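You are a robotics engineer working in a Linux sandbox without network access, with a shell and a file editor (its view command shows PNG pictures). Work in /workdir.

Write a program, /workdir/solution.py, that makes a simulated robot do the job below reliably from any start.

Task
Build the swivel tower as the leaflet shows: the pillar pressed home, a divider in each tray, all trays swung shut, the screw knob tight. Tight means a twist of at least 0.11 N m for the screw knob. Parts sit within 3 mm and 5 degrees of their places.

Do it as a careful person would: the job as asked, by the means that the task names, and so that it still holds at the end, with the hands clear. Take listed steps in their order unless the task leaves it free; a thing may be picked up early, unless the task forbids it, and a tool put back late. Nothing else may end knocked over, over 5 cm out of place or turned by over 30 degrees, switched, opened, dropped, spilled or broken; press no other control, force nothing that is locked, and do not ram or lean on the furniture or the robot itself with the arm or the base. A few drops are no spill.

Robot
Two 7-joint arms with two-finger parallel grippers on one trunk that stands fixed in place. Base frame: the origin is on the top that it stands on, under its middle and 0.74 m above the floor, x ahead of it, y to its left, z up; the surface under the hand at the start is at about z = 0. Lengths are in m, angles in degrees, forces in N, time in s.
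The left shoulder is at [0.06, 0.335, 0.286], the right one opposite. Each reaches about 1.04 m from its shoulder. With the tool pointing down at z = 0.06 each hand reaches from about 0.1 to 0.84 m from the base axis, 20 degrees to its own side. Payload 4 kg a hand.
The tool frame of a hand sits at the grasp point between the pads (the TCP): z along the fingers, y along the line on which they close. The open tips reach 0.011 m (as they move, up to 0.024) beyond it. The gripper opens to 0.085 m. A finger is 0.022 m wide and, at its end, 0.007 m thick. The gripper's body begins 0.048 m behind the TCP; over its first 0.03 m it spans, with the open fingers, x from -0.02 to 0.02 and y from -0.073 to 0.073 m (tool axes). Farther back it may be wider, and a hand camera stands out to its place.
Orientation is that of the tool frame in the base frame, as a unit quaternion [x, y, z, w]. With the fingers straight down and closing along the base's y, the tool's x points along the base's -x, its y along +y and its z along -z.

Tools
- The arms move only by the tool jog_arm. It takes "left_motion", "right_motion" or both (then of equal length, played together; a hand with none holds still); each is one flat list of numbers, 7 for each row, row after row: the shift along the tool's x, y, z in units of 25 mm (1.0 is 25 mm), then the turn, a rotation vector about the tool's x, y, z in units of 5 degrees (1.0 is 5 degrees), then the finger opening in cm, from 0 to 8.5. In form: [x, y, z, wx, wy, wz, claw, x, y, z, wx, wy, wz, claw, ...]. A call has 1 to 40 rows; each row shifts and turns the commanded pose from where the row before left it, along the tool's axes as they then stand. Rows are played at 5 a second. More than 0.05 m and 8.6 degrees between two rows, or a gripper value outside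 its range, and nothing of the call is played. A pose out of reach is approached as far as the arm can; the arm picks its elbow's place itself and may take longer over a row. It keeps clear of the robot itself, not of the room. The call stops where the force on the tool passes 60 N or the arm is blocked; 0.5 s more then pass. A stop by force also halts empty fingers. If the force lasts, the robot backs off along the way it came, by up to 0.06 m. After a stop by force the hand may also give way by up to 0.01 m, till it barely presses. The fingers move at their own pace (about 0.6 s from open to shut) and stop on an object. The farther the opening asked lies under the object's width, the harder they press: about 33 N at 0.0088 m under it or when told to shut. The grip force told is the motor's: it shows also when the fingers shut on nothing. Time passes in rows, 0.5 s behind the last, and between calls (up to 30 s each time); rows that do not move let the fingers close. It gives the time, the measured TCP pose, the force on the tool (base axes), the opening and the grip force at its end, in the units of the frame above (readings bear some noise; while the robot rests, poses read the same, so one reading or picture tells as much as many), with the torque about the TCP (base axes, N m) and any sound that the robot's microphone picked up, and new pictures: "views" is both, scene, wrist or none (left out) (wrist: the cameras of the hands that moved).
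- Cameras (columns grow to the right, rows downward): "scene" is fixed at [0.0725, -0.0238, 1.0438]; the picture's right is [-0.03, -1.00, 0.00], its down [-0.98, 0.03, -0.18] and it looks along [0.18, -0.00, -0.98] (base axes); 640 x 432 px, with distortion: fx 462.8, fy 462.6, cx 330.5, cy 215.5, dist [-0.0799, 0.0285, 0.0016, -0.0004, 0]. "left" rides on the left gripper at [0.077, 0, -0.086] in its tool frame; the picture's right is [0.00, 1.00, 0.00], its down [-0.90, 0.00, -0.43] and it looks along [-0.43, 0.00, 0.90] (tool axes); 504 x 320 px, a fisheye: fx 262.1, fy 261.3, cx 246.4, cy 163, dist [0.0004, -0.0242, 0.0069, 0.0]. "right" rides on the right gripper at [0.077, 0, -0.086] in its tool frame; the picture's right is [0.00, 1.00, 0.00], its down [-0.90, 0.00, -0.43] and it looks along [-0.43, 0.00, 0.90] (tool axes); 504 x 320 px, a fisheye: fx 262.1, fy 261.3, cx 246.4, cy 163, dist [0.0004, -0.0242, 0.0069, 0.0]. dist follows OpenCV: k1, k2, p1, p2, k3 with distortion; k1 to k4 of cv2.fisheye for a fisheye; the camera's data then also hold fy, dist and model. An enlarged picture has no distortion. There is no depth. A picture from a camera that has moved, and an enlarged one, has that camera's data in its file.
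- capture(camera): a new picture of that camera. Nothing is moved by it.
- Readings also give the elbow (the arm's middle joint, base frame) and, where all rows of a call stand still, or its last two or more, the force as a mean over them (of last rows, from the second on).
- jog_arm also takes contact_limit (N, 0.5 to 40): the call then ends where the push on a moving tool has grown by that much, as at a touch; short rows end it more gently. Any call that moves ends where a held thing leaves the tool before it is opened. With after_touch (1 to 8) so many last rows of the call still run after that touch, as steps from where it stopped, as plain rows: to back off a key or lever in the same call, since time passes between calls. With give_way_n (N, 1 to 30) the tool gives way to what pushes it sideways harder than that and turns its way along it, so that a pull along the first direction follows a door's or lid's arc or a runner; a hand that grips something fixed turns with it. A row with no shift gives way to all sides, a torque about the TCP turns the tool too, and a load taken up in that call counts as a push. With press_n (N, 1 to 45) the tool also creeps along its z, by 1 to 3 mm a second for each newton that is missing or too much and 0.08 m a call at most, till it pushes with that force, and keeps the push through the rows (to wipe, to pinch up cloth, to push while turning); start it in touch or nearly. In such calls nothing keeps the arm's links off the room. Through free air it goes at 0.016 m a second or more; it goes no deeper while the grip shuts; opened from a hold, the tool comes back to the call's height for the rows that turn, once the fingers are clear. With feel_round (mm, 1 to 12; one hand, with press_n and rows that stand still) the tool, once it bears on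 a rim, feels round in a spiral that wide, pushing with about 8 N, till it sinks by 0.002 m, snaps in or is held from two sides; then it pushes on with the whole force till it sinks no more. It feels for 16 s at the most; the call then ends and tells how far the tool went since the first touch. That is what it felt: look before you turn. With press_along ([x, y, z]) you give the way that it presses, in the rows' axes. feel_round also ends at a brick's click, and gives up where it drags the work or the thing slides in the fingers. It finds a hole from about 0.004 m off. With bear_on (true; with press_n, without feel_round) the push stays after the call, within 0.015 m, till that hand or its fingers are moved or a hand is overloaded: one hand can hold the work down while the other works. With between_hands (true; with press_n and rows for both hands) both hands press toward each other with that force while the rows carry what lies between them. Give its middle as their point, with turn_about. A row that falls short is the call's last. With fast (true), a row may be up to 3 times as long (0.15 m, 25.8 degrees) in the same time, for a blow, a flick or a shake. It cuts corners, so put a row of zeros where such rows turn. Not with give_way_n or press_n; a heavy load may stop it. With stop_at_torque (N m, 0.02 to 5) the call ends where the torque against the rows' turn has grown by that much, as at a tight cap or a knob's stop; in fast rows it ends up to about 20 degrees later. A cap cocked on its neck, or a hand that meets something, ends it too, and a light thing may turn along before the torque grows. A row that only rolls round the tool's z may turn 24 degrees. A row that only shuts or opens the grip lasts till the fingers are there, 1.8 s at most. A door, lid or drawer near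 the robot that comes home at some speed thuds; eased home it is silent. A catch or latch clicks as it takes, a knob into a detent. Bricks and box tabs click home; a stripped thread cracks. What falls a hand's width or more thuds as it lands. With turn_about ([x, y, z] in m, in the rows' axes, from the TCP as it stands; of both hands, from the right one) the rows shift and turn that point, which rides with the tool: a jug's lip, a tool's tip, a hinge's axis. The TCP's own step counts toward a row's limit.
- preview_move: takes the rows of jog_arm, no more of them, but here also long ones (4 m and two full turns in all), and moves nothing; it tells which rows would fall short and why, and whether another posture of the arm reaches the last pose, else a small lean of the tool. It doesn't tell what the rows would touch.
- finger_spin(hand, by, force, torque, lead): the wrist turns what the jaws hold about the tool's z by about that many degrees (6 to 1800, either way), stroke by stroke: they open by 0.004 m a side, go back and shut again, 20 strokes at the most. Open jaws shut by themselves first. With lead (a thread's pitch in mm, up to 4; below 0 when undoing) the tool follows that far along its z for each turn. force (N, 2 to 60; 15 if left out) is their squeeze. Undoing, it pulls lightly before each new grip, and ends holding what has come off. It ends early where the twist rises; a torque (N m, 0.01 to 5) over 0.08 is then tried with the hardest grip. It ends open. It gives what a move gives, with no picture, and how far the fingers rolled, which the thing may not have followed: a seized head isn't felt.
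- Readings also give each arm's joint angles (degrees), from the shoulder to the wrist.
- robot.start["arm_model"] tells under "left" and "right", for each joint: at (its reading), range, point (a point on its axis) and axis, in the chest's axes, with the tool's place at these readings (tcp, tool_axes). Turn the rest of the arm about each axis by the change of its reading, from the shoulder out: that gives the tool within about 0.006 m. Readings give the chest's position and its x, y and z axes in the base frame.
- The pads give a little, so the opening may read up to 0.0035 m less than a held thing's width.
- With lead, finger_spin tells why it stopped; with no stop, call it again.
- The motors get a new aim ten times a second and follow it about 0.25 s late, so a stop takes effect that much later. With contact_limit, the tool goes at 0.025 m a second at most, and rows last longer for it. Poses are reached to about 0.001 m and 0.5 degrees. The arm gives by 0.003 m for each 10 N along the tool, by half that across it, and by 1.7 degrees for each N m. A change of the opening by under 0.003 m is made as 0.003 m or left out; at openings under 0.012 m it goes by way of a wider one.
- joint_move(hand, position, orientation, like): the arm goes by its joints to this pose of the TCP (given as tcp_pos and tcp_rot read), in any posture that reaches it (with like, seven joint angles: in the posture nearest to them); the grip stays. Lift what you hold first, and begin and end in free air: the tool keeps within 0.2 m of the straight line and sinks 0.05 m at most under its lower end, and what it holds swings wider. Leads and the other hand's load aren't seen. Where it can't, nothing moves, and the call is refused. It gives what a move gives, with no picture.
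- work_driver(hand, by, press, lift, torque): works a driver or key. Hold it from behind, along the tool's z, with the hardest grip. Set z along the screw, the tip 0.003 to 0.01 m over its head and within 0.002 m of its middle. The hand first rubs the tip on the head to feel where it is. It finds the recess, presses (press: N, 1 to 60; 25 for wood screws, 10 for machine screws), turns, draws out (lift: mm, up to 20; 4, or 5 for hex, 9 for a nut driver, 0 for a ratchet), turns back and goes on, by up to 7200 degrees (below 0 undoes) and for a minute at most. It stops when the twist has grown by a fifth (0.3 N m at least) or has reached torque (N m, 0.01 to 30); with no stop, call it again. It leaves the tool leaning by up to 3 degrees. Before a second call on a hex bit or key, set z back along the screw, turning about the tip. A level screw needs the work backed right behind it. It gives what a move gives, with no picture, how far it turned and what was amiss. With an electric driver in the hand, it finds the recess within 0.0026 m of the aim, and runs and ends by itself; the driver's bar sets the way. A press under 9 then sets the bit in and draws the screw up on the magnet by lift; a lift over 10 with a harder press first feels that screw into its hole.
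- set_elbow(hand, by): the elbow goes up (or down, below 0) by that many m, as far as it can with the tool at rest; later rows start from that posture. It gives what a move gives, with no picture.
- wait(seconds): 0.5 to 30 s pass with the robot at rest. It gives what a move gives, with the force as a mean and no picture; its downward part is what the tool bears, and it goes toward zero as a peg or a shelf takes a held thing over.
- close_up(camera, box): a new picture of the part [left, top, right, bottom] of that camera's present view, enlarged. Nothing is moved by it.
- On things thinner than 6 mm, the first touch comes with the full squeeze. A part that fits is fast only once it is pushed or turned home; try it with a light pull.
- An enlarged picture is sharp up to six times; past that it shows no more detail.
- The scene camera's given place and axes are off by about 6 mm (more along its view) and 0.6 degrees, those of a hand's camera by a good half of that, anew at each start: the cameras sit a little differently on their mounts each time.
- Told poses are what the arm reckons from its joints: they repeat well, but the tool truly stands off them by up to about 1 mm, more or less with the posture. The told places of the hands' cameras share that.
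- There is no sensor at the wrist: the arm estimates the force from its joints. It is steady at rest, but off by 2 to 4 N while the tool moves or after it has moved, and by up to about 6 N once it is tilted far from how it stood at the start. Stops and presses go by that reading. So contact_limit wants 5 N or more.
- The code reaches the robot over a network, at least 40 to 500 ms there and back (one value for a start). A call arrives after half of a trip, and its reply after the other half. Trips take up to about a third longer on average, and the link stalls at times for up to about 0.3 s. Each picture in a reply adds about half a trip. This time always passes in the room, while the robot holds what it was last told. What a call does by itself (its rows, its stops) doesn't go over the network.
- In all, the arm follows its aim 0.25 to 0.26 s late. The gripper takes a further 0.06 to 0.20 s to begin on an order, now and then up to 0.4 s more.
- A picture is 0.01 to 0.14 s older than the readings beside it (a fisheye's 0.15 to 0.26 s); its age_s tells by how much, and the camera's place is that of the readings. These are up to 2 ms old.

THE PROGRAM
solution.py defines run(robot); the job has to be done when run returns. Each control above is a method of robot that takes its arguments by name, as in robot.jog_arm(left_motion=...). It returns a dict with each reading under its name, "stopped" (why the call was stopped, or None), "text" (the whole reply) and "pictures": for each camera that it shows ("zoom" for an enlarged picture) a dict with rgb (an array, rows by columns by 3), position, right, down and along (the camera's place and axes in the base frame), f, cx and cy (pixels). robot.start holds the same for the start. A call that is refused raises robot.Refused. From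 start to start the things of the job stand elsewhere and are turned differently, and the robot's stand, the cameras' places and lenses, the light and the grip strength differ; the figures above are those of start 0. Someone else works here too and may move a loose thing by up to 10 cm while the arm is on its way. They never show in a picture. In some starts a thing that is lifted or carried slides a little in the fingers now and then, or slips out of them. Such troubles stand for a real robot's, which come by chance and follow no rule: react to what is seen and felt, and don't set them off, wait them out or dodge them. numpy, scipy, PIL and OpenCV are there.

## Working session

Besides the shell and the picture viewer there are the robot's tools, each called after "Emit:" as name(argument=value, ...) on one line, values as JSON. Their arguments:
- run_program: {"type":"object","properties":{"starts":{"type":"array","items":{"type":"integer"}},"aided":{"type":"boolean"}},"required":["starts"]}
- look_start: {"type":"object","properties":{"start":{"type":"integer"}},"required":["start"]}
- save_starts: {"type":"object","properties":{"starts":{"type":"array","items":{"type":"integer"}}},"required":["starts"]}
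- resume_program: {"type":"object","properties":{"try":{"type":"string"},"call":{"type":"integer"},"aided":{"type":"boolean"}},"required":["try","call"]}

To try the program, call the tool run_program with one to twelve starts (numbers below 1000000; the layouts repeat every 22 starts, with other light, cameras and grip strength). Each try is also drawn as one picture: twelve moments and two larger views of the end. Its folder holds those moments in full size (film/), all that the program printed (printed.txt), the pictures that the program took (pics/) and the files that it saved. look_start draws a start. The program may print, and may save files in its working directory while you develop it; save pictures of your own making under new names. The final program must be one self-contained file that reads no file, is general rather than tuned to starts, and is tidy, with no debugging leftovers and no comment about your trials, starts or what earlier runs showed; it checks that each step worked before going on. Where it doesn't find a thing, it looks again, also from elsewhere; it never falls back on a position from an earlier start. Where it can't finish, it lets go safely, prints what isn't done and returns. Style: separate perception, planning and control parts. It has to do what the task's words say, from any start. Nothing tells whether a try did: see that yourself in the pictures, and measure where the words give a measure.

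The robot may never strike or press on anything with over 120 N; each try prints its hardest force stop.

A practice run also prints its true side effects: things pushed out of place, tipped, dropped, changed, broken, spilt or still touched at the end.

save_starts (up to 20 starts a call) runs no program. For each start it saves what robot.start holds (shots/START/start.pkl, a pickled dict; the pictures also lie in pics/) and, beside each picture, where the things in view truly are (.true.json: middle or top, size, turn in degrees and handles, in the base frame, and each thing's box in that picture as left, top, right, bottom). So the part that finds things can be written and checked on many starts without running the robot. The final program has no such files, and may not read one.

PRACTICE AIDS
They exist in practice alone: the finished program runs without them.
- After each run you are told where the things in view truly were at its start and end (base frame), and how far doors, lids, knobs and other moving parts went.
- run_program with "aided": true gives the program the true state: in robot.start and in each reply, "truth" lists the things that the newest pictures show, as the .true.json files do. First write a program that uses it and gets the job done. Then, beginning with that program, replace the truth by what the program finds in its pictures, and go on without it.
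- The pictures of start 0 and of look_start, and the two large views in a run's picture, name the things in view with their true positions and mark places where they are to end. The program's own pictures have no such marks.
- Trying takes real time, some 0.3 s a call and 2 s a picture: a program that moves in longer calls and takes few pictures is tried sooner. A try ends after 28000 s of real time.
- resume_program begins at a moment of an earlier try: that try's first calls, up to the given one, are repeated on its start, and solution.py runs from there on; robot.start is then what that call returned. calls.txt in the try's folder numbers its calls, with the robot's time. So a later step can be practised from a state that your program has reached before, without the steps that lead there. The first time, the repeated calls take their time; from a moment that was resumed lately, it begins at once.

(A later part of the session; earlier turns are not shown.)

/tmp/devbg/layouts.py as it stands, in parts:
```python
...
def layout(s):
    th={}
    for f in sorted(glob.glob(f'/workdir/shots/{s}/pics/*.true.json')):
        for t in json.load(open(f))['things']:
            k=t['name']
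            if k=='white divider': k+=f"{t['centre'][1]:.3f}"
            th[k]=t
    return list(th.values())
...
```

```bash
cd /workdir; sed -n 300,570p src/60_job*
```

```text
    def sight_tower(self, step):
        """Brings the held part above the tower and finds the tower there; gives the view."""
        arm, scene = self.hold.arm, self.scene
        for _ in range(3):
            high = shift(z=self.CARRY - step.seat[2, 3]) @ self.over_seat(step)
            self.watch(arm, high, scene.tower())
            self.check_hold(step)
            view, noted = arm.glance(), scene.foot
            view.cover += self.load()
            scene.track(view)
            if scene.refit([view], [], (0, 0, 0.05)) > 0.42:
                return view
            scene.foot = noted
            moved = self.recognise("foot", [view], noted, 0.11) or self.look_for("foot", noted)
            scene.foot = levelled(moved.pose)
        raise Trouble("the tower is not plainly seen")

    def measure_hold(self, step, *points):
        """Looks closely at the held part; gives its pose, or None, and the view."""
        hold = self.hold
        pivot = hold.grip @ shift(z=finger_reach(step.kind.width) - 5 * MM)
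        body = Body(hold.shape, hold.arm.pose @ inv(hold.grip), pivot)
        view = hold.arm.close_up(np.vstack([body.skin(), *points]))
        return body.pose if fit_in_hand(body, view) else None, view

    def has_tipped(self, step):
        """Whether the held part has been tipped in the fingers by what it met."""
        pose = self.measure_hold(step)[0]
        return pose is None or tilt_of(self.hold.grip @ inv(self.hold.arm.pose) @ pose) > 3

    def align(self, step):
        """Measures the held part against the tower; gives the tool's pose that seats it."""
        hold, arm, scene = self.hold, self.hold.arm, self.scene
        overview = self.sight_tower(step)
        seat = self.over_seat(step)
        spin = inv(scene.seat(step)) @ seat @ inv(hold.grip)
        self.travel(arm, shift(z=step.lift + 3 * MM) @ seat, dip=step.lift + 3 * MM)
        pose, view = self.measure_hold(step, place(scene.seat(step), (0, 0, step.lift - 0.015)))
        if pose is None:
            raise Trouble("it is not plainly seen in the hand")
        hold.grip = inv(pose) @ arm.pose
        view.cover += self.load()
        scene.refit([overview, view], [], (*step.seat[:2, 3], step.entry))
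        return scene.seat(step) @ spin @ hold.grip

    def fit(self, step, seat):
        """Brings the held part to its seat; `seat` is the tool's pose there."""
        {PILLAR_KIND: self.press_pillar, TRAY_KIND: self.thread_tray, LID_KIND: self.lower_lid,
         DIVIDER_KIND: self.slot_divider, KNOB_KIND: self.start_knob}[step.kind](step, seat)

    @staticmethod
    def poise(arm, pose):
        """Holds the tool as exactly as can be at a pose in free air."""
        arm.move(pose)
        if norm(arm.aim[:3, 3] - pose[:3, 3]) > 0.3 * MM:
            arm.move(pose)

    def short_of(self, seat):
        """How far the tool stands above a pose."""
        return self.hold.arm.pose[2, 3] - seat[2, 3]

    def press_pillar(self, step, seat):
        arm = self.hold.arm
        self.poise(arm, shift(z=step.lift - 3 * MM) @ seat)
        arm.heard = ""
        arm.reach(shift(z=-MM) @ seat, 3 * MM)
        if self.short_of(seat) > 6 * MM:
            arm.press(20, 1, feel_round=4)
        for force in (26, 36):
            if "snap" not in arm.heard and self.short_of(seat) < 6 * MM:
                arm.press(force, 2.4)
        if "snap" not in arm.heard and self.short_of(seat) > 0:
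            raise Trouble("it did not snap home")
        self.release(step)

    def thread_tray(self, step, seat):
        """Lowers a tray down the rod, a little open, and swings it shut."""
        arm, frame = self.hold.arm, seat @ inv(self.hold.grip)

        def at(angle, height):
            return frame @ swung(angle, height) @ self.hold.grip

        self.poise(arm, at(5, step.lift - 3 * MM))
        caught = arm.reach(at(5, ROD_SHOULDER - 13 * MM - step.seat[2, 3]), 3 * MM)
        if caught or self.has_tipped(step):
            raise Trouble("its sleeve caught on the rod")
        if arm.reach(at(5, MM)) and self.short_of(seat) > 3 * MM:
            raise Trouble("it stuck on the rod")
        arm.feel([at(angle, MM) for angle in (4, 3, 2, 1, 0)])
        self.release(step)

    def slot_divider(self, step, seat):
        """Puts a divider in with one end first, and swings its tray shut by it."""
        arm, site = self.hold.arm, self.seat_site(step)
        held = inv(site.pose) @ seat

        def at(x, z, tilt=0):
            return site.pose @ shift(x * MM, 0, z * MM) @ turn_y(tilt) @ held

        end = min((-1, 1), key=lambda end: 0.4 * end
                  + self.planner.crowding(at(0, 21, 4 * end), arm.gap, site.things))
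        self.poise(arm, at(-1.8 * end, 27, 4 * end))
        way = [(-1.8, 24, 4), (-1.8, 21, 4), (-1.8, 21, 4), (0.9, 21, 4), (0.9, 21, 4),
               (0.9, 19.5, 2), (0.6, 17, 0), *((0, z, 0) for z in (14, 11, 8, 5, 2.5, 0.5))]
        touched = arm.feel([at(x * end, z, tilt * end) for x, z, tilt in way])
        if touched and self.short_of(seat) < 16 * MM:
            touched = arm.reach(at(0, 0.5), 2.5 * MM)
        if (touched and self.short_of(seat) > 3 * MM) or self.has_tipped(step):
            raise Trouble("it met something above its place")
        shut = self.scene.foot @ swung(-0.4) @ step.seat @ shift(-0.7 * MM, 0, 0.5 * MM) @ held
        arm.reach(shut, MM)
        self.release(step)

    def lower_lid(self, step, seat):
        arm = self.hold.arm
        self.poise(arm, shift(z=step.lift - 3 * MM) @ seat)
        touched = arm.reach(shift(z=-0.5 * MM) @ seat, 2.5 * MM)
        if (touched and self.short_of(seat) > 3 * MM) or self.has_tipped(step):
            raise Trouble("it met something above its place")
        self.release(step)

    def start_knob(self, step, seat):
        """Sets the knob on its thread and gives it a first turn."""
        arm = self.hold.arm
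        self.poise(arm, shift(z=step.lift - 3 * MM) @ seat)
        arm.reach(shift(z=-2 * MM) @ seat, 2 * MM)
        if self.short_of(seat) > 1.6 * MM:
            arm.press(8, 1, feel_round=3)
        if self.short_of(seat) > 1.6 * MM:
            raise Trouble("it did not go onto its thread")
        angle = self.roll_range(arm)[1] - arm.chain.roll(arm.pose)
        self.screwed += angle
        try:
            arm.twist(levelled(arm.pose @ inv(self.hold.grip)), angle, 6)
        finally:
            self.release(step)

    def inspect(self, step):
        """Checks by pictures that a part sits in its place, and notes it as built."""
        arm, scene = self.working, self.scene
        left = yaw_of(inv(scene.seat(step)) @ self.last_seen[step.name])
        spin = turn_z(min(step.kind.turns, key=lambda angle: abs(wrap(angle - left))))
        high = raised(shift(z=0.02) @ arm.aim, self.CARRY + 0.02)
        for roll in (0, 60, -60):
            body = Body(step.kind.shape, scene.seat(step) @ spin)
            if roll and not self.route(arm, high @ turn_z(roll)):
                continue
            self.watch(arm, high @ turn_z(roll), body)
            view = arm.close_up(np.vstack([body.skin(), scene.tower().skin()]))
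            scene.track(view, body.solids(), (0, -8) if step.kind.spins else (0,))
            scene.refit([view], body.solids(), step.seat[:3, 3])
            body.pose = scene.seat(step) @ spin
            if step.kind is DIVIDER_KIND:
                there = fit_divider(body, view, self.surroundings(step), (2, 3, 4, 0, 0, 4.8)) > 0.25
            else:
                there = fit_in_tower(body, [view], scene.tower().solids()) > 0.45
            off = inv(scene.foot @ step.seat @ spin) @ body.pose
            if (there and norm(off[:3, 3]) < step.kind.leeway and tilt_of(off) < 3.5
                    and abs(yaw_of(off)) < 8):
                angle = yaw_of(off) if step.kind is TRAY_KIND else 0
                scene.built[step.name] = Body(body.shape, swung(angle) @ step.seat)
                scene.loose.pop(step.name, None)
                return
            if there:
                scene.loose[step.name] = body
        raise Trouble("it does not sit right" if there else "it is not seen in its place")

    # Tightening the knob --------------------------------------------------------------

    def roll_range(self, arm):
        """How far the tool can roll each way over the knob; makes room for that."""
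        *ends, balls = self.planner.roll_range(arm.side, arm.joints, arm.aim, KNOB_KIND.opening,
                                               self.scene.solids("knob", "knob"))
        self.make_room(arm, balls, 0.02)
        return ends

    def over_knob(self, arm, roll, height=0.0):
        """The tool's pose round the knob, as far as that has been screwed down."""
        level = max(THREAD_START - THREAD_PITCH * self.screwed / 360, THREAD_END)
        grip = KNOB_KIND.grips[0][0]
        return arm.chain.upright(place(self.scene.foot @ ROD @ grip, (0, 0, -level - height)), roll)

    def tighten(self, step):
        """Screws the knob down until the tower gives way, or the fingers slip in two grips."""
        arm, firm = self.working, 0
        arm.claw = KNOB_KIND.opening
        self.travel(arm, *(self.over_knob(arm, roll, 0.03) for roll in (0, -60, 60)), dip=0.03)
        arm.move(self.over_knob(arm, arm.chain.roll(arm.aim), 6 * MM))
        first, last = self.roll_range(arm)
        while firm < 1:
            if self.screwed > 1.6 * self.THREAD_ANGLE or last - first < 40:
                raise Trouble("it does not get tight")
            arm.roll_to(first)
            self.poise(arm, self.over_knob(arm, first))
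            arm.set_jaws(0)
            if not arm.holds(KNOB_KIND):
                raise Trouble(f"the fingers closed to {arm.gap / MM:.1f} mm")
            sign = self.stroke(arm, last)
            firm = sign and firm + sign
            arm.set_jaws(KNOB_KIND.width + 12 * MM)
            arm.rise(9 * MM)

    def stroke(self, arm, last):
        """Turns the knob up to a roll, by small steps near the thread's end.

        The hand presses down, which keeps the tower still against twice the twist that is asked
        for.  Gives 1 if the tower turned all the same, and a half if the fingers slipped and sank
        or the wrist felt a hard twist, which may have other causes than a tight knob.
        """
        scene = self.scene
        arm.press(12, 1.2)
        while (room := last - arm.chain.roll(arm.pose)) > 12:
            angle = min(room, max(self.THREAD_ANGLE - 50 - self.screwed, 16))
            start, noted = arm.pose, scene.foot
            stopped = arm.twist(levelled(start), angle, 12)
            self.screwed += arm.chain.roll(arm.pose) - arm.chain.roll(start)
            scene.track(arm.glance(), turns=range(0, -33, -8))
            print(f"stroke {angle:.0f} {self.screwed:.0f} sunk {(start[2, 3] - arm.pose[2, 3])/MM:.1f} tower {yaw_of(inv(noted) @ scene.foot):.1f} {stopped}")
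            if yaw_of(inv(noted) @ scene.foot) < -3.5:
                return 1
            if stopped or start[2, 3] - arm.pose[2, 3] > (1.5 + angle / 120) * MM:
                return 0.5
        return 0

    # When something goes wrong --------------------------------------------------------

    def back_off(self, step):
        """Lifts the working hand clear, with the part if it still has it."""
        arm = self.working
        if arm is None:
            return
        arm.play([arm.aim] * 2)
        if self.hold and arm.gap > 0.4 * step.kind.width:
            height = self.CARRY - (arm.pose @ inv(self.hold.grip))[2, 3]
        else:
            if self.hold:
                self.last_seen[step.name], self.hold = arm.pose, None
            arm.set_jaws(max(arm.gap, step.kind.opening))
            height = min(0.05, self.CARRY + 0.05 - arm.pose[2, 3])
        if height > 0:
            arm.reach(shift(z=min(height, 0.03)) @ arm.aim)
            arm.rise(max(height - 0.03, 0))

    def put_away(self, step):
        """Puts the held part back where it came from."""
        self.set_down(step, self.hold.origin)

    def withdraw(self):
        """Lets go of what is held and takes the hands clear."""
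        try:
            if self.hold:
                self.put_away(self.step)
            for arm in self.arms.values():
                if arm.aim[2, 3] < 0.26:
                    arm.move(raised(arm.aim, 0.26))
        except self.troubles as trouble:
            print(f"While withdrawing: {trouble}")


def run(robot):
    Job(robot).run()
```

```bash
cd /workdir; cat dev/mock.py; cat dev/mockall.sh; cat dev/rec.py; cat build.sh; cat dev/snap.py; cat dev/resume.sh
```

```text
from util import *
from layouts import layout,start
import core,traceback
class Refused(Exception): pass
class Mock:
    Refused=Refused
    def __init__(s,n):
        s.start=start(n); s.t=0; s.log=[]
    def attach(s,job):
        s.job=job; s.q={h:a.joints.copy() for h,a in job.arms.items()}; s.aim={h:a.chain.forward(a.joints)[0] for h,a in job.arms.items()}
        s.off={h:inv(s.aim[h])@a.pose for h,a in job.arms.items()}; s.aim={h:a.pose.copy() for h,a in job.arms.items()}; s.gap={h:0.085 for h in s.q}; s.sw=0; s.mingap=1; s.elb=0
    def reply(s,text=''):
        r={'stopped':None,'text':text}
        for h,a in s.job.arms.items():
            r[h+'_tcp_pos']=s.aim[h][:3,3]; r[h+'_tcp_rot']=Rotation.from_matrix(s.aim[h][:3,:3]).as_quat(); r[h+'_joint angles']=np.degrees(s.q[h]); r[h+'_finger_gap']=s.gap[h]; r[h+'_elbow']=a.chain.forward(s.q[h])[2]
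        return r
    def jog_arm(s,**kw):
        n=0
        for h,a in s.job.arms.items():
            if h+'_motion' not in kw: continue
            R=np.array(kw[h+'_motion']).reshape(-1,7); n=len(R); o=[x for x in s.job.arms.values() if x is not a][0]
            for r in R:
                assert norm(r[:3])*.025<=0.05 and (norm(r[3:6])*5<=8.6 or (norm(r[:5])<1e-6 and abs(r[5])*5<=24)),r
                s.aim[h]=s.aim[h]@nudge(np.r_[r[:3]*.025,np.radians(r[3:6]*5)])
                keep=a.chain.LEAST_ROOM; a.chain.LEAST_ROOM=keep*0; f=a.chain.follow(s.q[h],[s.aim[h]]); a.chain.LEAST_ROOM=keep
                if f is None: s.log.append(f'SHORT {h} {np.degrees(s.q[h]).round().tolist()} {s.aim[h][:3,3].round(2)} '+'/'.join(f.name for f in traceback.extract_stack()[-7:-2])); return s.reply('out of reach')
                s.q[h]=f[0]; s.sw=max(s.sw,abs(np.degrees(f[0][2]))); s.mingap=min(s.mingap,ball_gap(a.chain.balls([s.aim[h]],f[1]),o.balls()))
            s.gap[h]=R[-1,6]/100 or s.job.width
        s.t+=n*0.2+0.8
        return s.reply()
    def joint_move(s,hand,position,orientation,like):
        a=s.job.arms[hand]; q=np.radians(like); s.t+=1+np.degrees(abs(q-s.q[hand]).max())/20; s.elb+=1; s.q[hand]=q
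        s.aim[hand]=shift(*position); s.aim[hand][:3,:3]=Rotation.from_quat(orientation).as_matrix(); return s.reply()
class MJob(Job):
    def survey(s):
        L=layout(s.n); tp={t['name']:true_pose(t) for t in L}; sc=s.scene; P=shift(*tp['white pillar'][:2,3])
        if s.m is not None:
            tp={t['name']:true_pose(t) for t in layout(s.m)}; d=P@inv(shift(*tp['white pillar'][:2,3])); tp={k:d@v for k,v in tp.items()}
        sc.foot=tp['tower foot']; sc.fixed['stand']=Body(STAND,P); sc.loose['pillar']=Body(PILLAR,P@shift(z=STAND_TOP))
        sc.set_rack(Body(RACK,P@shift(0.005,-0.155)),[x.name for x in s.steps if x.kind is DIVIDER_KIND]); s.planner.bench=bench_solids(sc.bench())
        for k in TRAY_HUES: sc.loose[k]=Body(TRAY,tp[k.replace(' ',' round ')])
        sc.loose['lid']=Body(LID,tp['tower lid']); sc.loose['knob']=Body(KNOB,shift(*tp['screw knob'][:3,3]))
        s.last_seen={x.name:shift() for x in s.steps}
        paths={}
        for a in s.arms.values():
            out=np.array([0.31,a.pose[1,3]])-a.chain.shoulder[:2]; out[0]=max(out[0],np.sqrt(max(.09-out[1]**2,0))); w=np.sign(a.chain.roll(a.pose))
            a.follow(glide(a.aim,a.chain.upright([*a.chain.shoulder[:2]+out,0.37],120*w))); a.follow([a.aim@turn_z(-w*k) for k in range(20,241,20)])
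    def plan(s,step):
        s.width=step.kind.width; t,d=super().plan(step); s.robot.log.append(f"{step.name[0] if 'div' in step.name else step.name[:2]}{t.side[0].upper()}{t.cost:.0f}{'' if d else '>'}"); return t,d
    def look_again(s,arm,step): return True
    def sight_tower(s,step):
        high=shift(z=s.CARRY-step.seat[2,3])@s.over_seat(step); s.watch(s.hold.arm,high,s.scene.tower())
    def align(s,step):
        s.sight_tower(step); arm=s.hold.arm; seat=s.over_seat(step); s.travel(arm,shift(z=step.lift+.003)@seat,dip=step.lift+.003); return seat
    def fit(s,step,seat): s.hold.arm.reach(seat); s.release(step)
    def tighten(s,step): pass
    def inspect(s,step):
        arm=s.working; body=Body(step.kind.shape,s.scene.seat(step))
        s.watch(arm,raised(shift(z=0.02)@arm.aim,s.CARRY+0.02),body); s.scene.built[step.name]=Body(body.shape,step.seat)
if __name__=='__main__':
  for n in eval(sys.argv[1]):
    m=Mock(n%100); j=MJob(m); j.n=n%100; j.m=n//100-1 if n>=100 else None; j.ATTEMPTS=1; m.attach(j); t0=time.time()
    core.print=lambda *a: m.log.append('['+' '.join(a).replace('divider of the ','d ')[:60]+']') if 'built' not in a[0] else None
    j.run(); print(n,*m.log,f'| T{m.t:.0f} c{time.time()-t0:.0f} sw{m.sw:.0f} e{m.elb} g{m.mingap*1000:.0f}',flush=True)
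cd /workdir; cat src/*.py > dev/core.py; export OMP_NUM_THREADS=1 OPENBLAS_NUM_THREADS=1; (python3 dev/mock.py "${1:-range(0,10)}" > /tmp/a.txt 2>&1 & python3 dev/mock.py "${2:-range(10,20)}" > /tmp/b.txt 2>&1; wait); cat /tmp/a.txt /tmp/b.txt | cut -c1-400


# ---------------------------------------------------------------- dev recorder
import pickle as _pk, os as _os, sys as _sys, time as _time, traceback as _tb
class _Rec:
    def __init__(s, robot, past=None):
        s._r, s.Refused, s._past, s._f, s._n = robot, robot.Refused, list(past or []), open("log.pkl", "wb"), 0
        s.start = s._past.pop(0)[2] if s._past else robot.start
        s._save("start", {}, s.start)
    def _save(s, name, kw, reply):
        if isinstance(reply, dict) and reply.get("pictures"):
            reply = dict(reply, pictures={k: dict(p, rgb=cv2.imencode(".png", p["rgb"], [cv2.IMWRITE_PNG_COMPRESSION, 1])[1]) for k, p in reply["pictures"].items()})
        _pk.dump((name, kw, reply), s._f); s._f.flush()
    def __getattr__(s, name):
        def call(**kw):
            if s._past:
                was, _, reply = s._past.pop(0)
                assert was == name, (was, name, s._n)
            else:
                try: reply = getattr(s._r, name)(**kw)
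                except s.Refused as e: reply = str(e)
            s._n += 1; s._save(name, kw, reply)
            if isinstance(reply, dict) and "clock" in reply:
                s._t0 = s.__dict__.get("_t0", reply["clock"])
                if reply["clock"] - s._t0 > LIMIT: raise RuntimeError("dev time limit")
            if isinstance(reply, str): raise s.Refused(reply)
            return reply
        return call
def _load(path):
    out = []
    with open(path, "rb") as f:
        while True:
            try: name, kw, r = _pk.load(f)
            except EOFError: return out
            if isinstance(r, dict):
                for p in (r.get("pictures") or {}).values(): p["rgb"] = cv2.imdecode(p["rgb"], cv2.IMREAD_COLOR)
            out.append((name, kw, r))
SNAP, LIMIT = None, 1000
def _job(robot):
    if not SNAP: return Job(_Rec(robot))
    S = _pk.load(open(SNAP, "rb")); job = Job(_Rec(robot, [("start", {}, S["start"])])); sc = job.scene
    unpack = lambda d: {k: Body(globals()[s], p) for k, (s, p) in d.items()}
    sc.foot, sc.fixed, sc.loose, sc.built = S["foot"], unpack(S["fixed"]), unpack(S["loose"]), unpack(S["built"])
    for s, a in job.arms.items():
        a.read(S["last"]); a.mount.error, a.mount.weight, a.aim, a.claw = S["arms"][s]
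    job.last_seen, job.screwed, job.working = S["last_seen"], S["screwed"], job.arms.get(S["working"])
    if S["hold"]: job.hold = Hold(job.arms[S["hold"][0]], *S["hold"][1:3], globals()[S["hold"][3]])
    job.planner.bench = bench_solids(sc.bench()); job.survey = lambda: None
    add = job.add; job.add = lambda step: None if step.name in sc.built else add(step)
    return job
def run(robot):
    _job(robot).run()
#!/bin/bash
# build.sh [dev-file ...]: concatenates src/*.py (+ dev extras) into solution.py
cd /workdir; cat src/*.py "$@" > solution.py; cat src/*.py > dev/core.py
"""snap.py run call: state of the job after that call (by the run's own code) -> dev/snap.pkl; builds solution.py to go on from there."""
from replay import *; import os
run,n=sys.argv[1],int(sys.argv[2])
code=open(f'/workdir/runs/{run}/solution.py').read()
m,job,robot,ev=replay(run,n,quiet=True,hooks=()); assert robot.n>n,('diverged',robot.n)
names={getattr(m,k):k for k in ('TRAY','DIVIDER','PILLAR','LID','KNOB','FOOT','STAND','RACK')}
sc=job.scene; pack=lambda d:{k:(names[b.shape],b.pose) for k,b in d.items()}
last=next(x[2] for x in robot.log[n::-1] if isinstance(x[2],dict) and 'left_tcp_pos' in x[2])
pickle.dump(dict(start=robot.start,last=last,foot=sc.foot,fixed=pack(sc.fixed),loose=pack(sc.loose),built=pack(sc.built),
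  arms={s:(a.mount.error,a.mount.weight,a.aim,a.claw) for s,a in job.arms.items()},last_seen=job.last_seen,screwed=getattr(job,'screwed',0.0),
  working=job.working and job.working.side,hold=job.hold and (job.hold.arm.side,job.hold.grip,job.hold.origin,names[job.hold.shape])),open(f'/workdir/dev/snap_{run}_{n}.pkl','wb'))
print('built',list(sc.built),'hold',bool(job.hold))
os.system(f'/workdir/dev/resume.sh {run} {n}')
#!/bin/bash
# resume.sh run call  (needs dev/snap.py run call once)
cd /workdir; echo "SNAP = '/workdir/dev/snap_$1_$2.pkl'" > /tmp/resume.py; ./build.sh dev/rec.py /tmp/resume.py ${@:3}
```

```bash
cd /workdir; cat dev/exp_drop.py; cat dev/d5.py; cat dev/dcases.py; cat dev/ed.py; cat dev/util.py; ls runs | tail -30
```

```text
def _truth(job, name):
    r = job.robot.capture(camera=job.working.side)
    return [t for t in r["truth"] if name in t["name"]]
def _take(job, step):
    kind, pl = step.kind, job.planner
    arms = {side: (arm.joints, arm.aim) for side, arm in job.arms.items()}
    pose = job.scene.loose[step.name].pose
    src = Site(pose, job.scene.solids(step.name), pl.HOVER)
    t = pl.transfer(kind, src, Site(shift(z=0.15) @ pose, [], 0.01), arms, kind.grips)
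    if t is None: raise Trouble("no transfer")
    arm = job.arms[t.side]; job.make_room(arm, t.balls, 0.09); arm.claw = kind.opening
    job.travel(arm, shift(z=pl.HOVER) @ pose @ t.grip, dip=pl.HOVER)
    if not job.look_again(arm, step): raise Trouble("moved")
    job.grasp(arm, step, t.grip); return arm, pose
def _drops(job):
    rng = np.random.default_rng(int(abs(job.arms["left"].pose[0, 3]) * 1e4))
    S = {s.name: s for s in job.steps}; div = [s for s in job.steps if s.kind is DIVIDER_KIND]
    order = [div[0], S["knob"], div[1], S["pillar"], div[2], S["lid"], div[3], S["blue tray"], S["green tray"], S["yellow tray"], S["red tray"]]
    for step in order:
        try:
            arm, pose = _take(job, step)
            for _ in range(8):
                t = min(rng.uniform(0.3, 1.3), 1); xy = pose[:2, 3] * (1 - t) + job.scene.foot[:2, 3] * t
                h = 0.177 if t > 0.65 else rng.uniform(0.05, 0.177)
                goal = shift(*xy, h) @ turn_z(yaw_of(pose) + rng.uniform(-50, 50)) @ turn_x(rng.uniform(-6, 6)) @ turn_y(rng.uniform(-6, 6)) @ job.hold.grip
                route = job.route(arm, goal)
                if route: break
            else: goal = raised(arm.aim, 0.15); route = job.route(arm, goal)
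            job.take(arm, route); job.hold = None; arm.set_jaws(step.kind.opening)
            p = goal[:3, 3].copy(); p[0] = max(p[0], 0.24); p[2] = 0.30
            v = job.look_round(p)
            print("DROP", step.name, job.robot._n, len(v), (goal[:3, 3] * 1000).round().tolist())
        except job.troubles as e:
            print("skip", step.name, e); job.back_off(step)
def _flat(job):
    div = [s for s in job.steps if s.kind is DIVIDER_KIND]
    for k, (step, squeeze) in enumerate(zip(div, (17.5, 15, 0))):
        arm, pose = _take(job, step)
        spot = job.scene.bench() @ shift(-0.10, -0.07) @ turn_z(90)
        job.travel(arm, shift(z=0.03) @ spot @ turn_x(25) @ job.hold.grip); job.hold = None; arm.set_jaws(0.02); arm.rise(0.08)
        t = min(_truth(job, "divider"), key=lambda t: norm(np.array(t["centre"][:2]) - spot[:2, 3])); print(t)
        P = shift(*t["centre"][:2]) @ turn_z(t["yaw"])
        low = min((P @ grip((20 * (k == 1), 0, 0.5), y, 0, 0, 0.02) for y in (0, 180)), key=lambda p: abs(arm.chain.roll(p)))
        arm.claw = 0.032; job.travel(arm, shift(z=0.02) @ low); arm.close_up(place(P, [(37, 10, 0), (-37, -10, 0)]) * 1 if 0 else place(P, np.array([(37, 10, 0), (-37, -10, 0)]) * MM))
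        print("touch", arm.reach(low), arm.pose[2, 3], low[2, 3])
        arm.claw = squeeze * MM; r = arm.play([arm.aim] * 3)[0]; s = arm.side
        print("squeeze", squeeze, r[s + "_finger_gap"], r[s + "_grasp_force"], r[s + "_wrist_force"], r.get("heard"), r["stopped"])
        arm.rise(0.04); print(min(_truth(job, "divider"), key=lambda t: norm(np.array(t["centre"][:2]) - spot[:2, 3])), arm.gap)
        job.travel(arm, shift(0, 0.05 + 0.045 * k, 0.02) @ arm.aim); arm.move(arm.aim @ turn_y(-30)); arm.move(arm.aim @ turn_y(30))
        arm.close_up(place(arm.pose, np.array([(37, 10, 20), (-37, -10, 20)]) * MM)); print(arm.gap, arm.heard)
        arm.set_jaws(0.035); arm.rise(0.05)
def run(robot):
    job = Job(_Rec(robot)); job.survey()
    (_flat if abs(job.robot.start["left_tcp_pos"][0] - 0.4292) < 2e-4 else _drops)(job)
from util import *; import core
def views_of(c):
    vs=[]
    for p,e,w,pose,gap in c['views']:
        m=Mount(1,1); m.error,m.weight=e,w; vs.append(View(p,m,[s.moved(pose) for s in hand_solids(gap)+finger_solids(gap)]))
    return vs
def solids_of(c): return [s for pose,n in c['known'].values() for s in Body(getattr(core,n),pose).solids()]
def err(c,shape,pose):
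    m=(pose@shape.middle())[:3,3]; t=min(c['truth'],key=lambda t:norm(m-t['centre'])); return (m-t['centre'])/MM,t['tilt']
SH=lambda n:DIVIDER if 'divider' in n else TRAY if 'tray' in n else {'knob':KNOB,'pillar':PILLAR,'lid':LID}[n]
if __name__=='__main__':
  C=pickle.load(open('/tmp/drops.pkl','rb'))
  for i in eval(sys.argv[1]):
    c=C[i]; t0=time.time(); vs=views_of(c); so=solids_of(c); sh=SH(c['name']); p=c['at'][:2]
    G=Heap(vs,[p-0.19,p+0.19],so).guesses(c['name'],sh,0.039,[P for P,n in c['known'].values() if getattr(core,n) is sh])
    L=[]; spots=[]
    for b in G:
        e,t=err(c,sh,b.pose); tl=tilt_of(b.pose); ok=norm(e)<8 and (abs(tl-t)<14 or (sh is DIVIDER and abs(180-tl-t)<14))
        new=all(apart(b.frame,s)>0.02 for s in spots); spots+=[b.frame]*new
        if ok and not any('*' in l for l in L) or new and len(spots)<4: L.append(f"{'*' if ok else ''}{len(spots)}:{evidence(b,vs,so):.1f}{e.round().astype(int).tolist()}{tl:.0f}/{t}".replace(' ',''))
    print(i,c['name'][:8],len(G),f'{time.time()-t0:.0f}s',*L,flush=True)
from util import *; from replay import *; import re
NAMES=lambda n:'white divider' if 'divider' in n else {'knob':'screw knob','pillar':'white pillar','lid':'tower lid'}.get(n,n.replace(' ',' round '))
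out=[]
for run in sys.argv[2:]:
    m,job,robot,ev=replay(run,10,quiet=True,hooks=()); log=robot.log; sc=job.scene
    known={k:(b.pose,[n for n in ('TRAY','DIVIDER','PILLAR','LID','KNOB','STAND','RACK') if getattr(m,n) is b.shape][0]) for k,b in {**sc.fixed,**sc.loose}.items()}; known['foot']=(sc.foot,'FOOT')
    for l in open(f'/workdir/runs/{run}/printed.txt'):
        g=re.match(r'DROP (.*?) (\d+) (\d) (.*)',l)
        if l.startswith('skip') and 'left the tool' in l and 'lid' in l: known.pop('lid')
        if not g: continue
        known.pop(g[1]); n=int(g[2]); pics=[k for k in range(n,0,-1) if log[k][0] in('capture','close_up')][:int(g[3])]; T={}; V=[]
        for k in pics:
            r=decode(log[k][2]); p=list(r['pictures'].values())[0]
            last=next(x[2] for x in log[k::-1] if isinstance(x[2],dict) and 'left_tcp_pos' in x[2])
            side=min(('left','right'),key=lambda s:norm(np.array(last[s+'_tcp_pos'])-p['position'])); a=job.arms[side]; a.read(last)
            V.append((p,a.mount.error,a.mount.weight,a.pose,a.gap))
            for t in r['truth']:
                if t['name']==NAMES(g[1]) and t['centre'][0]<0.47: T[tuple(t['centre'])]=t
        out.append(dict(run=run,name=g[1],at=np.array(eval(g[4]))*MM,views=V,truth=list(T.values()),known=dict(known)))
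pickle.dump(out,open(sys.argv[1],'wb')); print(len(out))
def sub(f,a,b,c=1):
    f='/workdir/src/'+[x for x in __import__('os').listdir('/workdir/src') if x.startswith(f)][0]
    s=open(f).read(); assert s.count(a)>=1,(f,a); open(f,'w').write(s.replace(a,b,c))
def between(f,a,b,new):
    """replaces from the start of a up to (not including) b"""
    f='/workdir/src/'+[x for x in __import__('os').listdir('/workdir/src') if x.startswith(f)][0]
    s=open(f).read(); i=s.index(a); j=s.index(b,i+len(a)) if b else len(s); open(f,'w').write(s[:i]+new+s[j:])
import pickle,sys,json,time; sys.path.insert(0,'/workdir/dev')
from core import *
from mont import mont; from PIL import Image
np.set_printoptions(precision=3,suppress=True,linewidth=200)
def save(ims,cols=3,f='/workdir/dev/v.png'): Image.fromarray(mont(ims,cols)).save(f)
def overlay(view,bodies,solids=(),scale=2,crop=None,label='',gain=1.0):
    im=cv2.resize(np.clip(view.picture['rgb']*gain,0,255).astype(np.uint8),None,fx=scale,fy=scale,interpolation=cv2.INTER_CUBIC)
    allp=[]
    for b in bodies:
        oth=[s for o in bodies if o is not b for s in o.solids()]
        t=EdgeTrace(b,view,[*solids,*oth])
        if t.count<1: continue
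        bl=t.blur(0.4*MM); t.scan(2*bl.max()); off,w=t.nearest(bl)
        for p,ww in zip(t.pixels,w):
            cv2.circle(im,tuple(np.rint(((p+0.5)*scale-0.5)*8).astype(int)),8,(0,255,0) if ww>0.4 else (255,0,255),-1,cv2.LINE_AA,3)
        allp.append(t.pixels)
    if crop and allp:
        c=(np.vstack(allp).min(0)+np.vstack(allp).max(0))/2*scale
        x,y=np.clip(c-crop/2,0,np.maximum(np.array(im.shape[1::-1])-crop,0)).astype(int); im=im[y:y+crop,x:x+crop].copy()
    cv2.putText(im,label,(4,16),0,0.5,(255,255,0),1)
    return im
OFF={'tower foot':(6.5,-8.5),'tower lid':(9.5,-11)}
def true_pose(t):
    off=OFF.get(t['name'],(0,-6.5) if 'tray' in t['name'] else (0,0))
    return shift(t['centre'][0],t['centre'][1],t['foot_top_z'][0])@turn_z(t['yaw'])@shift(off[0]*MM,off[1]*MM)
def shape_of(n):
    return TRAY if 'tray' in n else {'tower foot':FOOT,'tower lid':LID,'white pillar':PILLAR,'white divider':DIVIDER,'screw knob':KNOB}.get(n)
def zoom(path,mount=None):
    p=pickle.load(open(path,'rb'))
    cover=[s.moved(p['tool']) for s in hand_solids(p['gap'])+finger_solids(p['gap'])] if 'tool' in p else []
    return View(p,mount or Mount(0.004,0.4),cover)
def fitdims(make,p0,items,doubts=(1.5,1,0.7,0.5,0.3,0.25,0.2,0.2),solids=(),prior=3.0):
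    """items: (pose, view); make(p)->Shape with constant sample count"""
    p=np.array(p0,float)
    for d in doubts:
        A=np.eye(len(p))/prior**2; b=A@(np.array(p0)-p); ws=[]
        for pose,v in items:
            sh=make(p); t=EdgeTrace(Body(sh,pose),v,solids)
            if t.count<3: continue
            eye=place(inv(pose),v.pose[:3,3]); S=sh.samples(eye)[:,:3]
            idx=[np.argmin(norm(S-l,axis=1)) for l in t.local]
            bl=t.blur(d*MM); t.scan(2.5*bl.max()); off,w=t.nearest(bl); ws.append(w.mean())
            J=[]
            for k in range(len(p)):
                q=p.copy(); q[k]+=1e-4; S2=make(q).samples(eye)[:,:3]
                if len(S2)!=len(S): q[k]-=2e-4; S2=2*S-make(q).samples(eye)[:,:3]
                J.append((t.pull*((S2-S)[idx]@pose[:3,:3].T)).sum(1)/1e-4)
            J=np.array(J).T; w=w/t.blur(0.2*MM)**2
            A+=J.T@(J*w[:,None]); b+=J.T@(off*w)
        p+=np.linalg.solve(A,b)
    return p,np.sqrt(np.diag(inv(A))),np.array(ws)
008_start6
008_start7
008_start8
008_start9
009_start0
009_start12
009_start2
009_start5
010_start0
010_start12
010_start2
010_start5
011_start0
012_start0
013_start0
014_start0
015_start0
016_start0
017_start1
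017_start10
017_start3
017_start4
017_start6
017_start7
017_start8
017_start9
018_start0
018_start11
018_start13
018_start14
```

```bash
cd /workdir/dev; cat layouts.py; python3 - <<'E'
from util import *; from layouts import layout
for n in range(20):
    L=layout(n); tp={t['name']:t for t in L}
    print(n,np.round(tp['white pillar']['centre'][:2],2),np.round(tp['tower foot']['centre'][:2],2),end=' | ')
print()
for t in layout(0): print(t['name'],t['centre'],t['size'])
E
cat replay.py
```

```text
import json,glob,pickle,numpy as np
def layout(s):
    th={}
    for f in sorted(glob.glob(f'/workdir/shots/{s}/pics/*.true.json')):
        for t in json.load(open(f))['things']:
            k=t['name']
            if k=='white divider': k+=f"{t['centre'][1]:.3f}"
            th[k]=t
    return list(th.values())
def start(s): return pickle.load(open(f'/workdir/shots/{s}/start.pkl','rb'))
if __name__=='__main__':
    for s in range(20):
        L=layout(s); d=start(s)
        o=f"{s:2d} L{np.round(d['left_tcp_pos'],2).tolist()} R{np.round(d['right_tcp_pos'],2).tolist()} "
        for n in ['white pillar','tower foot','blue','green','yellow','orange','red','tower lid','screw knob','leaflet']:
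            t=[t for t in L if t['name'].startswith(n)]
            o+=f"{n.split()[-1][:2]}"+(f"({t[0]['centre'][0]*100:.0f},{t[0]['centre'][1]*100:.0f},{t[0]['yaw']:.0f}) " if t else '(?) ')
        print(o)
0 [ 0.48 -0.13] [ 0.26 -0.06] | 1 [ 0.48 -0.13] [ 0.17 -0.09] | 2 [ 0.48 -0.03] [0.19 0.02] | 3 [ 0.48 -0.13] [ 0.26 -0.05] | 4 [ 0.42 -0.18] [ 0.21 -0.12] | 5 [ 0.48 -0.03] [0.3  0.03] | 6 [0.48 0.17] [0.31 0.25] | 7 [ 0.48 -0.13] [ 0.24 -0.06] | 8 [ 0.48 -0.13] [ 0.19 -0.11] | 9 [ 0.48 -0.33] [ 0.28 -0.3 ] | 10 [ 0.42 -0.08] [ 0.24 -0.01] | 11 [0.48 0.17] [0.22 0.25] | 12 [ 0.48 -0.13] [ 0.23 -0.07] | 13 [0.48 0.47] [0.22 0.53] | 14 [ 0.48 -0.13] [ 0.2  -0.05] | 15 [0.48 0.17] [0.25 0.24] | 16 [ 0.48 -0.23] [ 0.24 -0.18] | 17 [0.48 0.17] [0.3  0.26] | 18 [ 0.48 -0.08] [ 0.22 -0.08] | 19 [0.48 0.17] [0.3  0.21] | 
tower foot [0.259, -0.058, 0.076] [0.124, 0.126, 0.152]
blue round tray [0.276, -0.271, 0.012] [0.082, 0.11, 0.024]
white divider [0.48, -0.233, 0.018] [0.074, 0.003, 0.02]
green round tray [0.207, 0.213, 0.012] [0.082, 0.11, 0.024]
white divider [0.48, -0.259, 0.018] [0.074, 0.003, 0.02]
yellow round tray [0.396, -0.148, 0.012] [0.082, 0.11, 0.024]
white divider [0.48, -0.285, 0.018] [0.074, 0.003, 0.02]
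orange round tray [0.266, 0.096, 0.012] [0.082, 0.11, 0.024]
white divider [0.48, -0.311, 0.018] [0.074, 0.003, 0.02]
red round tray [0.449, 0.125, 0.012] [0.082, 0.11, 0.024]
white divider [0.48, -0.337, 0.018] [0.074, 0.003, 0.02]
tower lid [0.419, -0.006, 0.012] [0.102, 0.107, 0.025]
white pillar [0.475, -0.13, 0.068] [0.016, 0.016, 0.129]
screw knob [0.379, -0.297, 0.011] [0.028, 0.028, 0.021]
leaflet [0.639, -0.09, 0.133] [0.42, 0.193, 0.265]
jute twine reel [0.395, 0.215, 0.022] [0.038, 0.038, 0.044]
"""replay(run) -> events: every fit with its views, the call number and the truth."""
import sys, pickle, copy, importlib.util, io, contextlib
sys.path.insert(0,'/workdir/dev')
import cv2, numpy as np
class End(BaseException): pass
def load(path):
    out=[]
    with open(path,'rb') as f:
        while True:
            try: out.append(pickle.load(f))
            except EOFError: return out
def decode(r):
    if isinstance(r,dict) and r.get('pictures'):
        r=dict(r,pictures={k:dict(p,rgb=cv2.imdecode(p['rgb'],cv2.IMREAD_COLOR)) for k,p in r['pictures'].items()})
    return r
class Fake:
    class Refused(Exception): pass
    def __init__(s,log,upto=None):
        s.log,s.n,s.upto=log,0,upto or len(log)-1; s.start=decode(log[0][2]); s.truth=log[0][2].get('truth',[])
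    def __getattr__(s,name):
        def call(**kw):
            s.n+=1
            if s.n>s.upto: raise End('end')
            was,_,r=s.log[s.n]
            if was!=name: raise End(f'diverged at {s.n}: {was} != {name}')
            if isinstance(r,str): raise s.Refused(r)
            s.truth=r.get('truth',s.truth); return decode(r)
        return call
def module(path):
    spec=importlib.util.spec_from_file_location('sol',path); m=importlib.util.module_from_spec(spec); sys.modules['sol']=m; spec.loader.exec_module(m); return m
def replay(run,upto=None,code=None,hooks=('fit_on_table','fit_in_tower','fit_divider','fit_in_hand','fit_turnable'),quiet=False):
    m=module(code or f'/workdir/runs/{run}/solution.py'); robot=Fake(load(f'/workdir/runs/{run}/log.pkl'),upto); events=[]; depth=[0]
    def wrap(name):
        f=getattr(m,name)
        def g(body,views,*a,**k):
            before=body.pose.copy(); depth[0]+=1
            solids=a[0] if a else []
            try: res=f(body,views,*a,**k)
            finally: depth[0]-=1
            if depth[0]==0:
                vs=views if isinstance(views,list) else [views]
                vs=[copy.copy(v) for v in vs]
                for v in vs: v.cover=list(v.cover)
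                events.append(dict(fn=name,n=robot.n,caller=sys._getframe(1).f_code.co_name,before=before,body=copy.copy(body),views=vs,solids=list(solids),res=res,truth=robot.truth,args=a))
            return res
        setattr(m,name,g)
    for h in hooks:
        if hasattr(m,h): wrap(h)
    m.print=lambda *a,**k: (quiet or print(f'[{robot.n}]',*a))
    if getattr(m,'SNAP',None): m._Rec=lambda r,p=None:r; job=m._job(robot)
    else: job=m.Job(robot)
    try: job.run()
    except End as e: quiet or print(e)
    except (KeyError,RuntimeError) as e: print("Error",e)
    return m,job,robot,events
```

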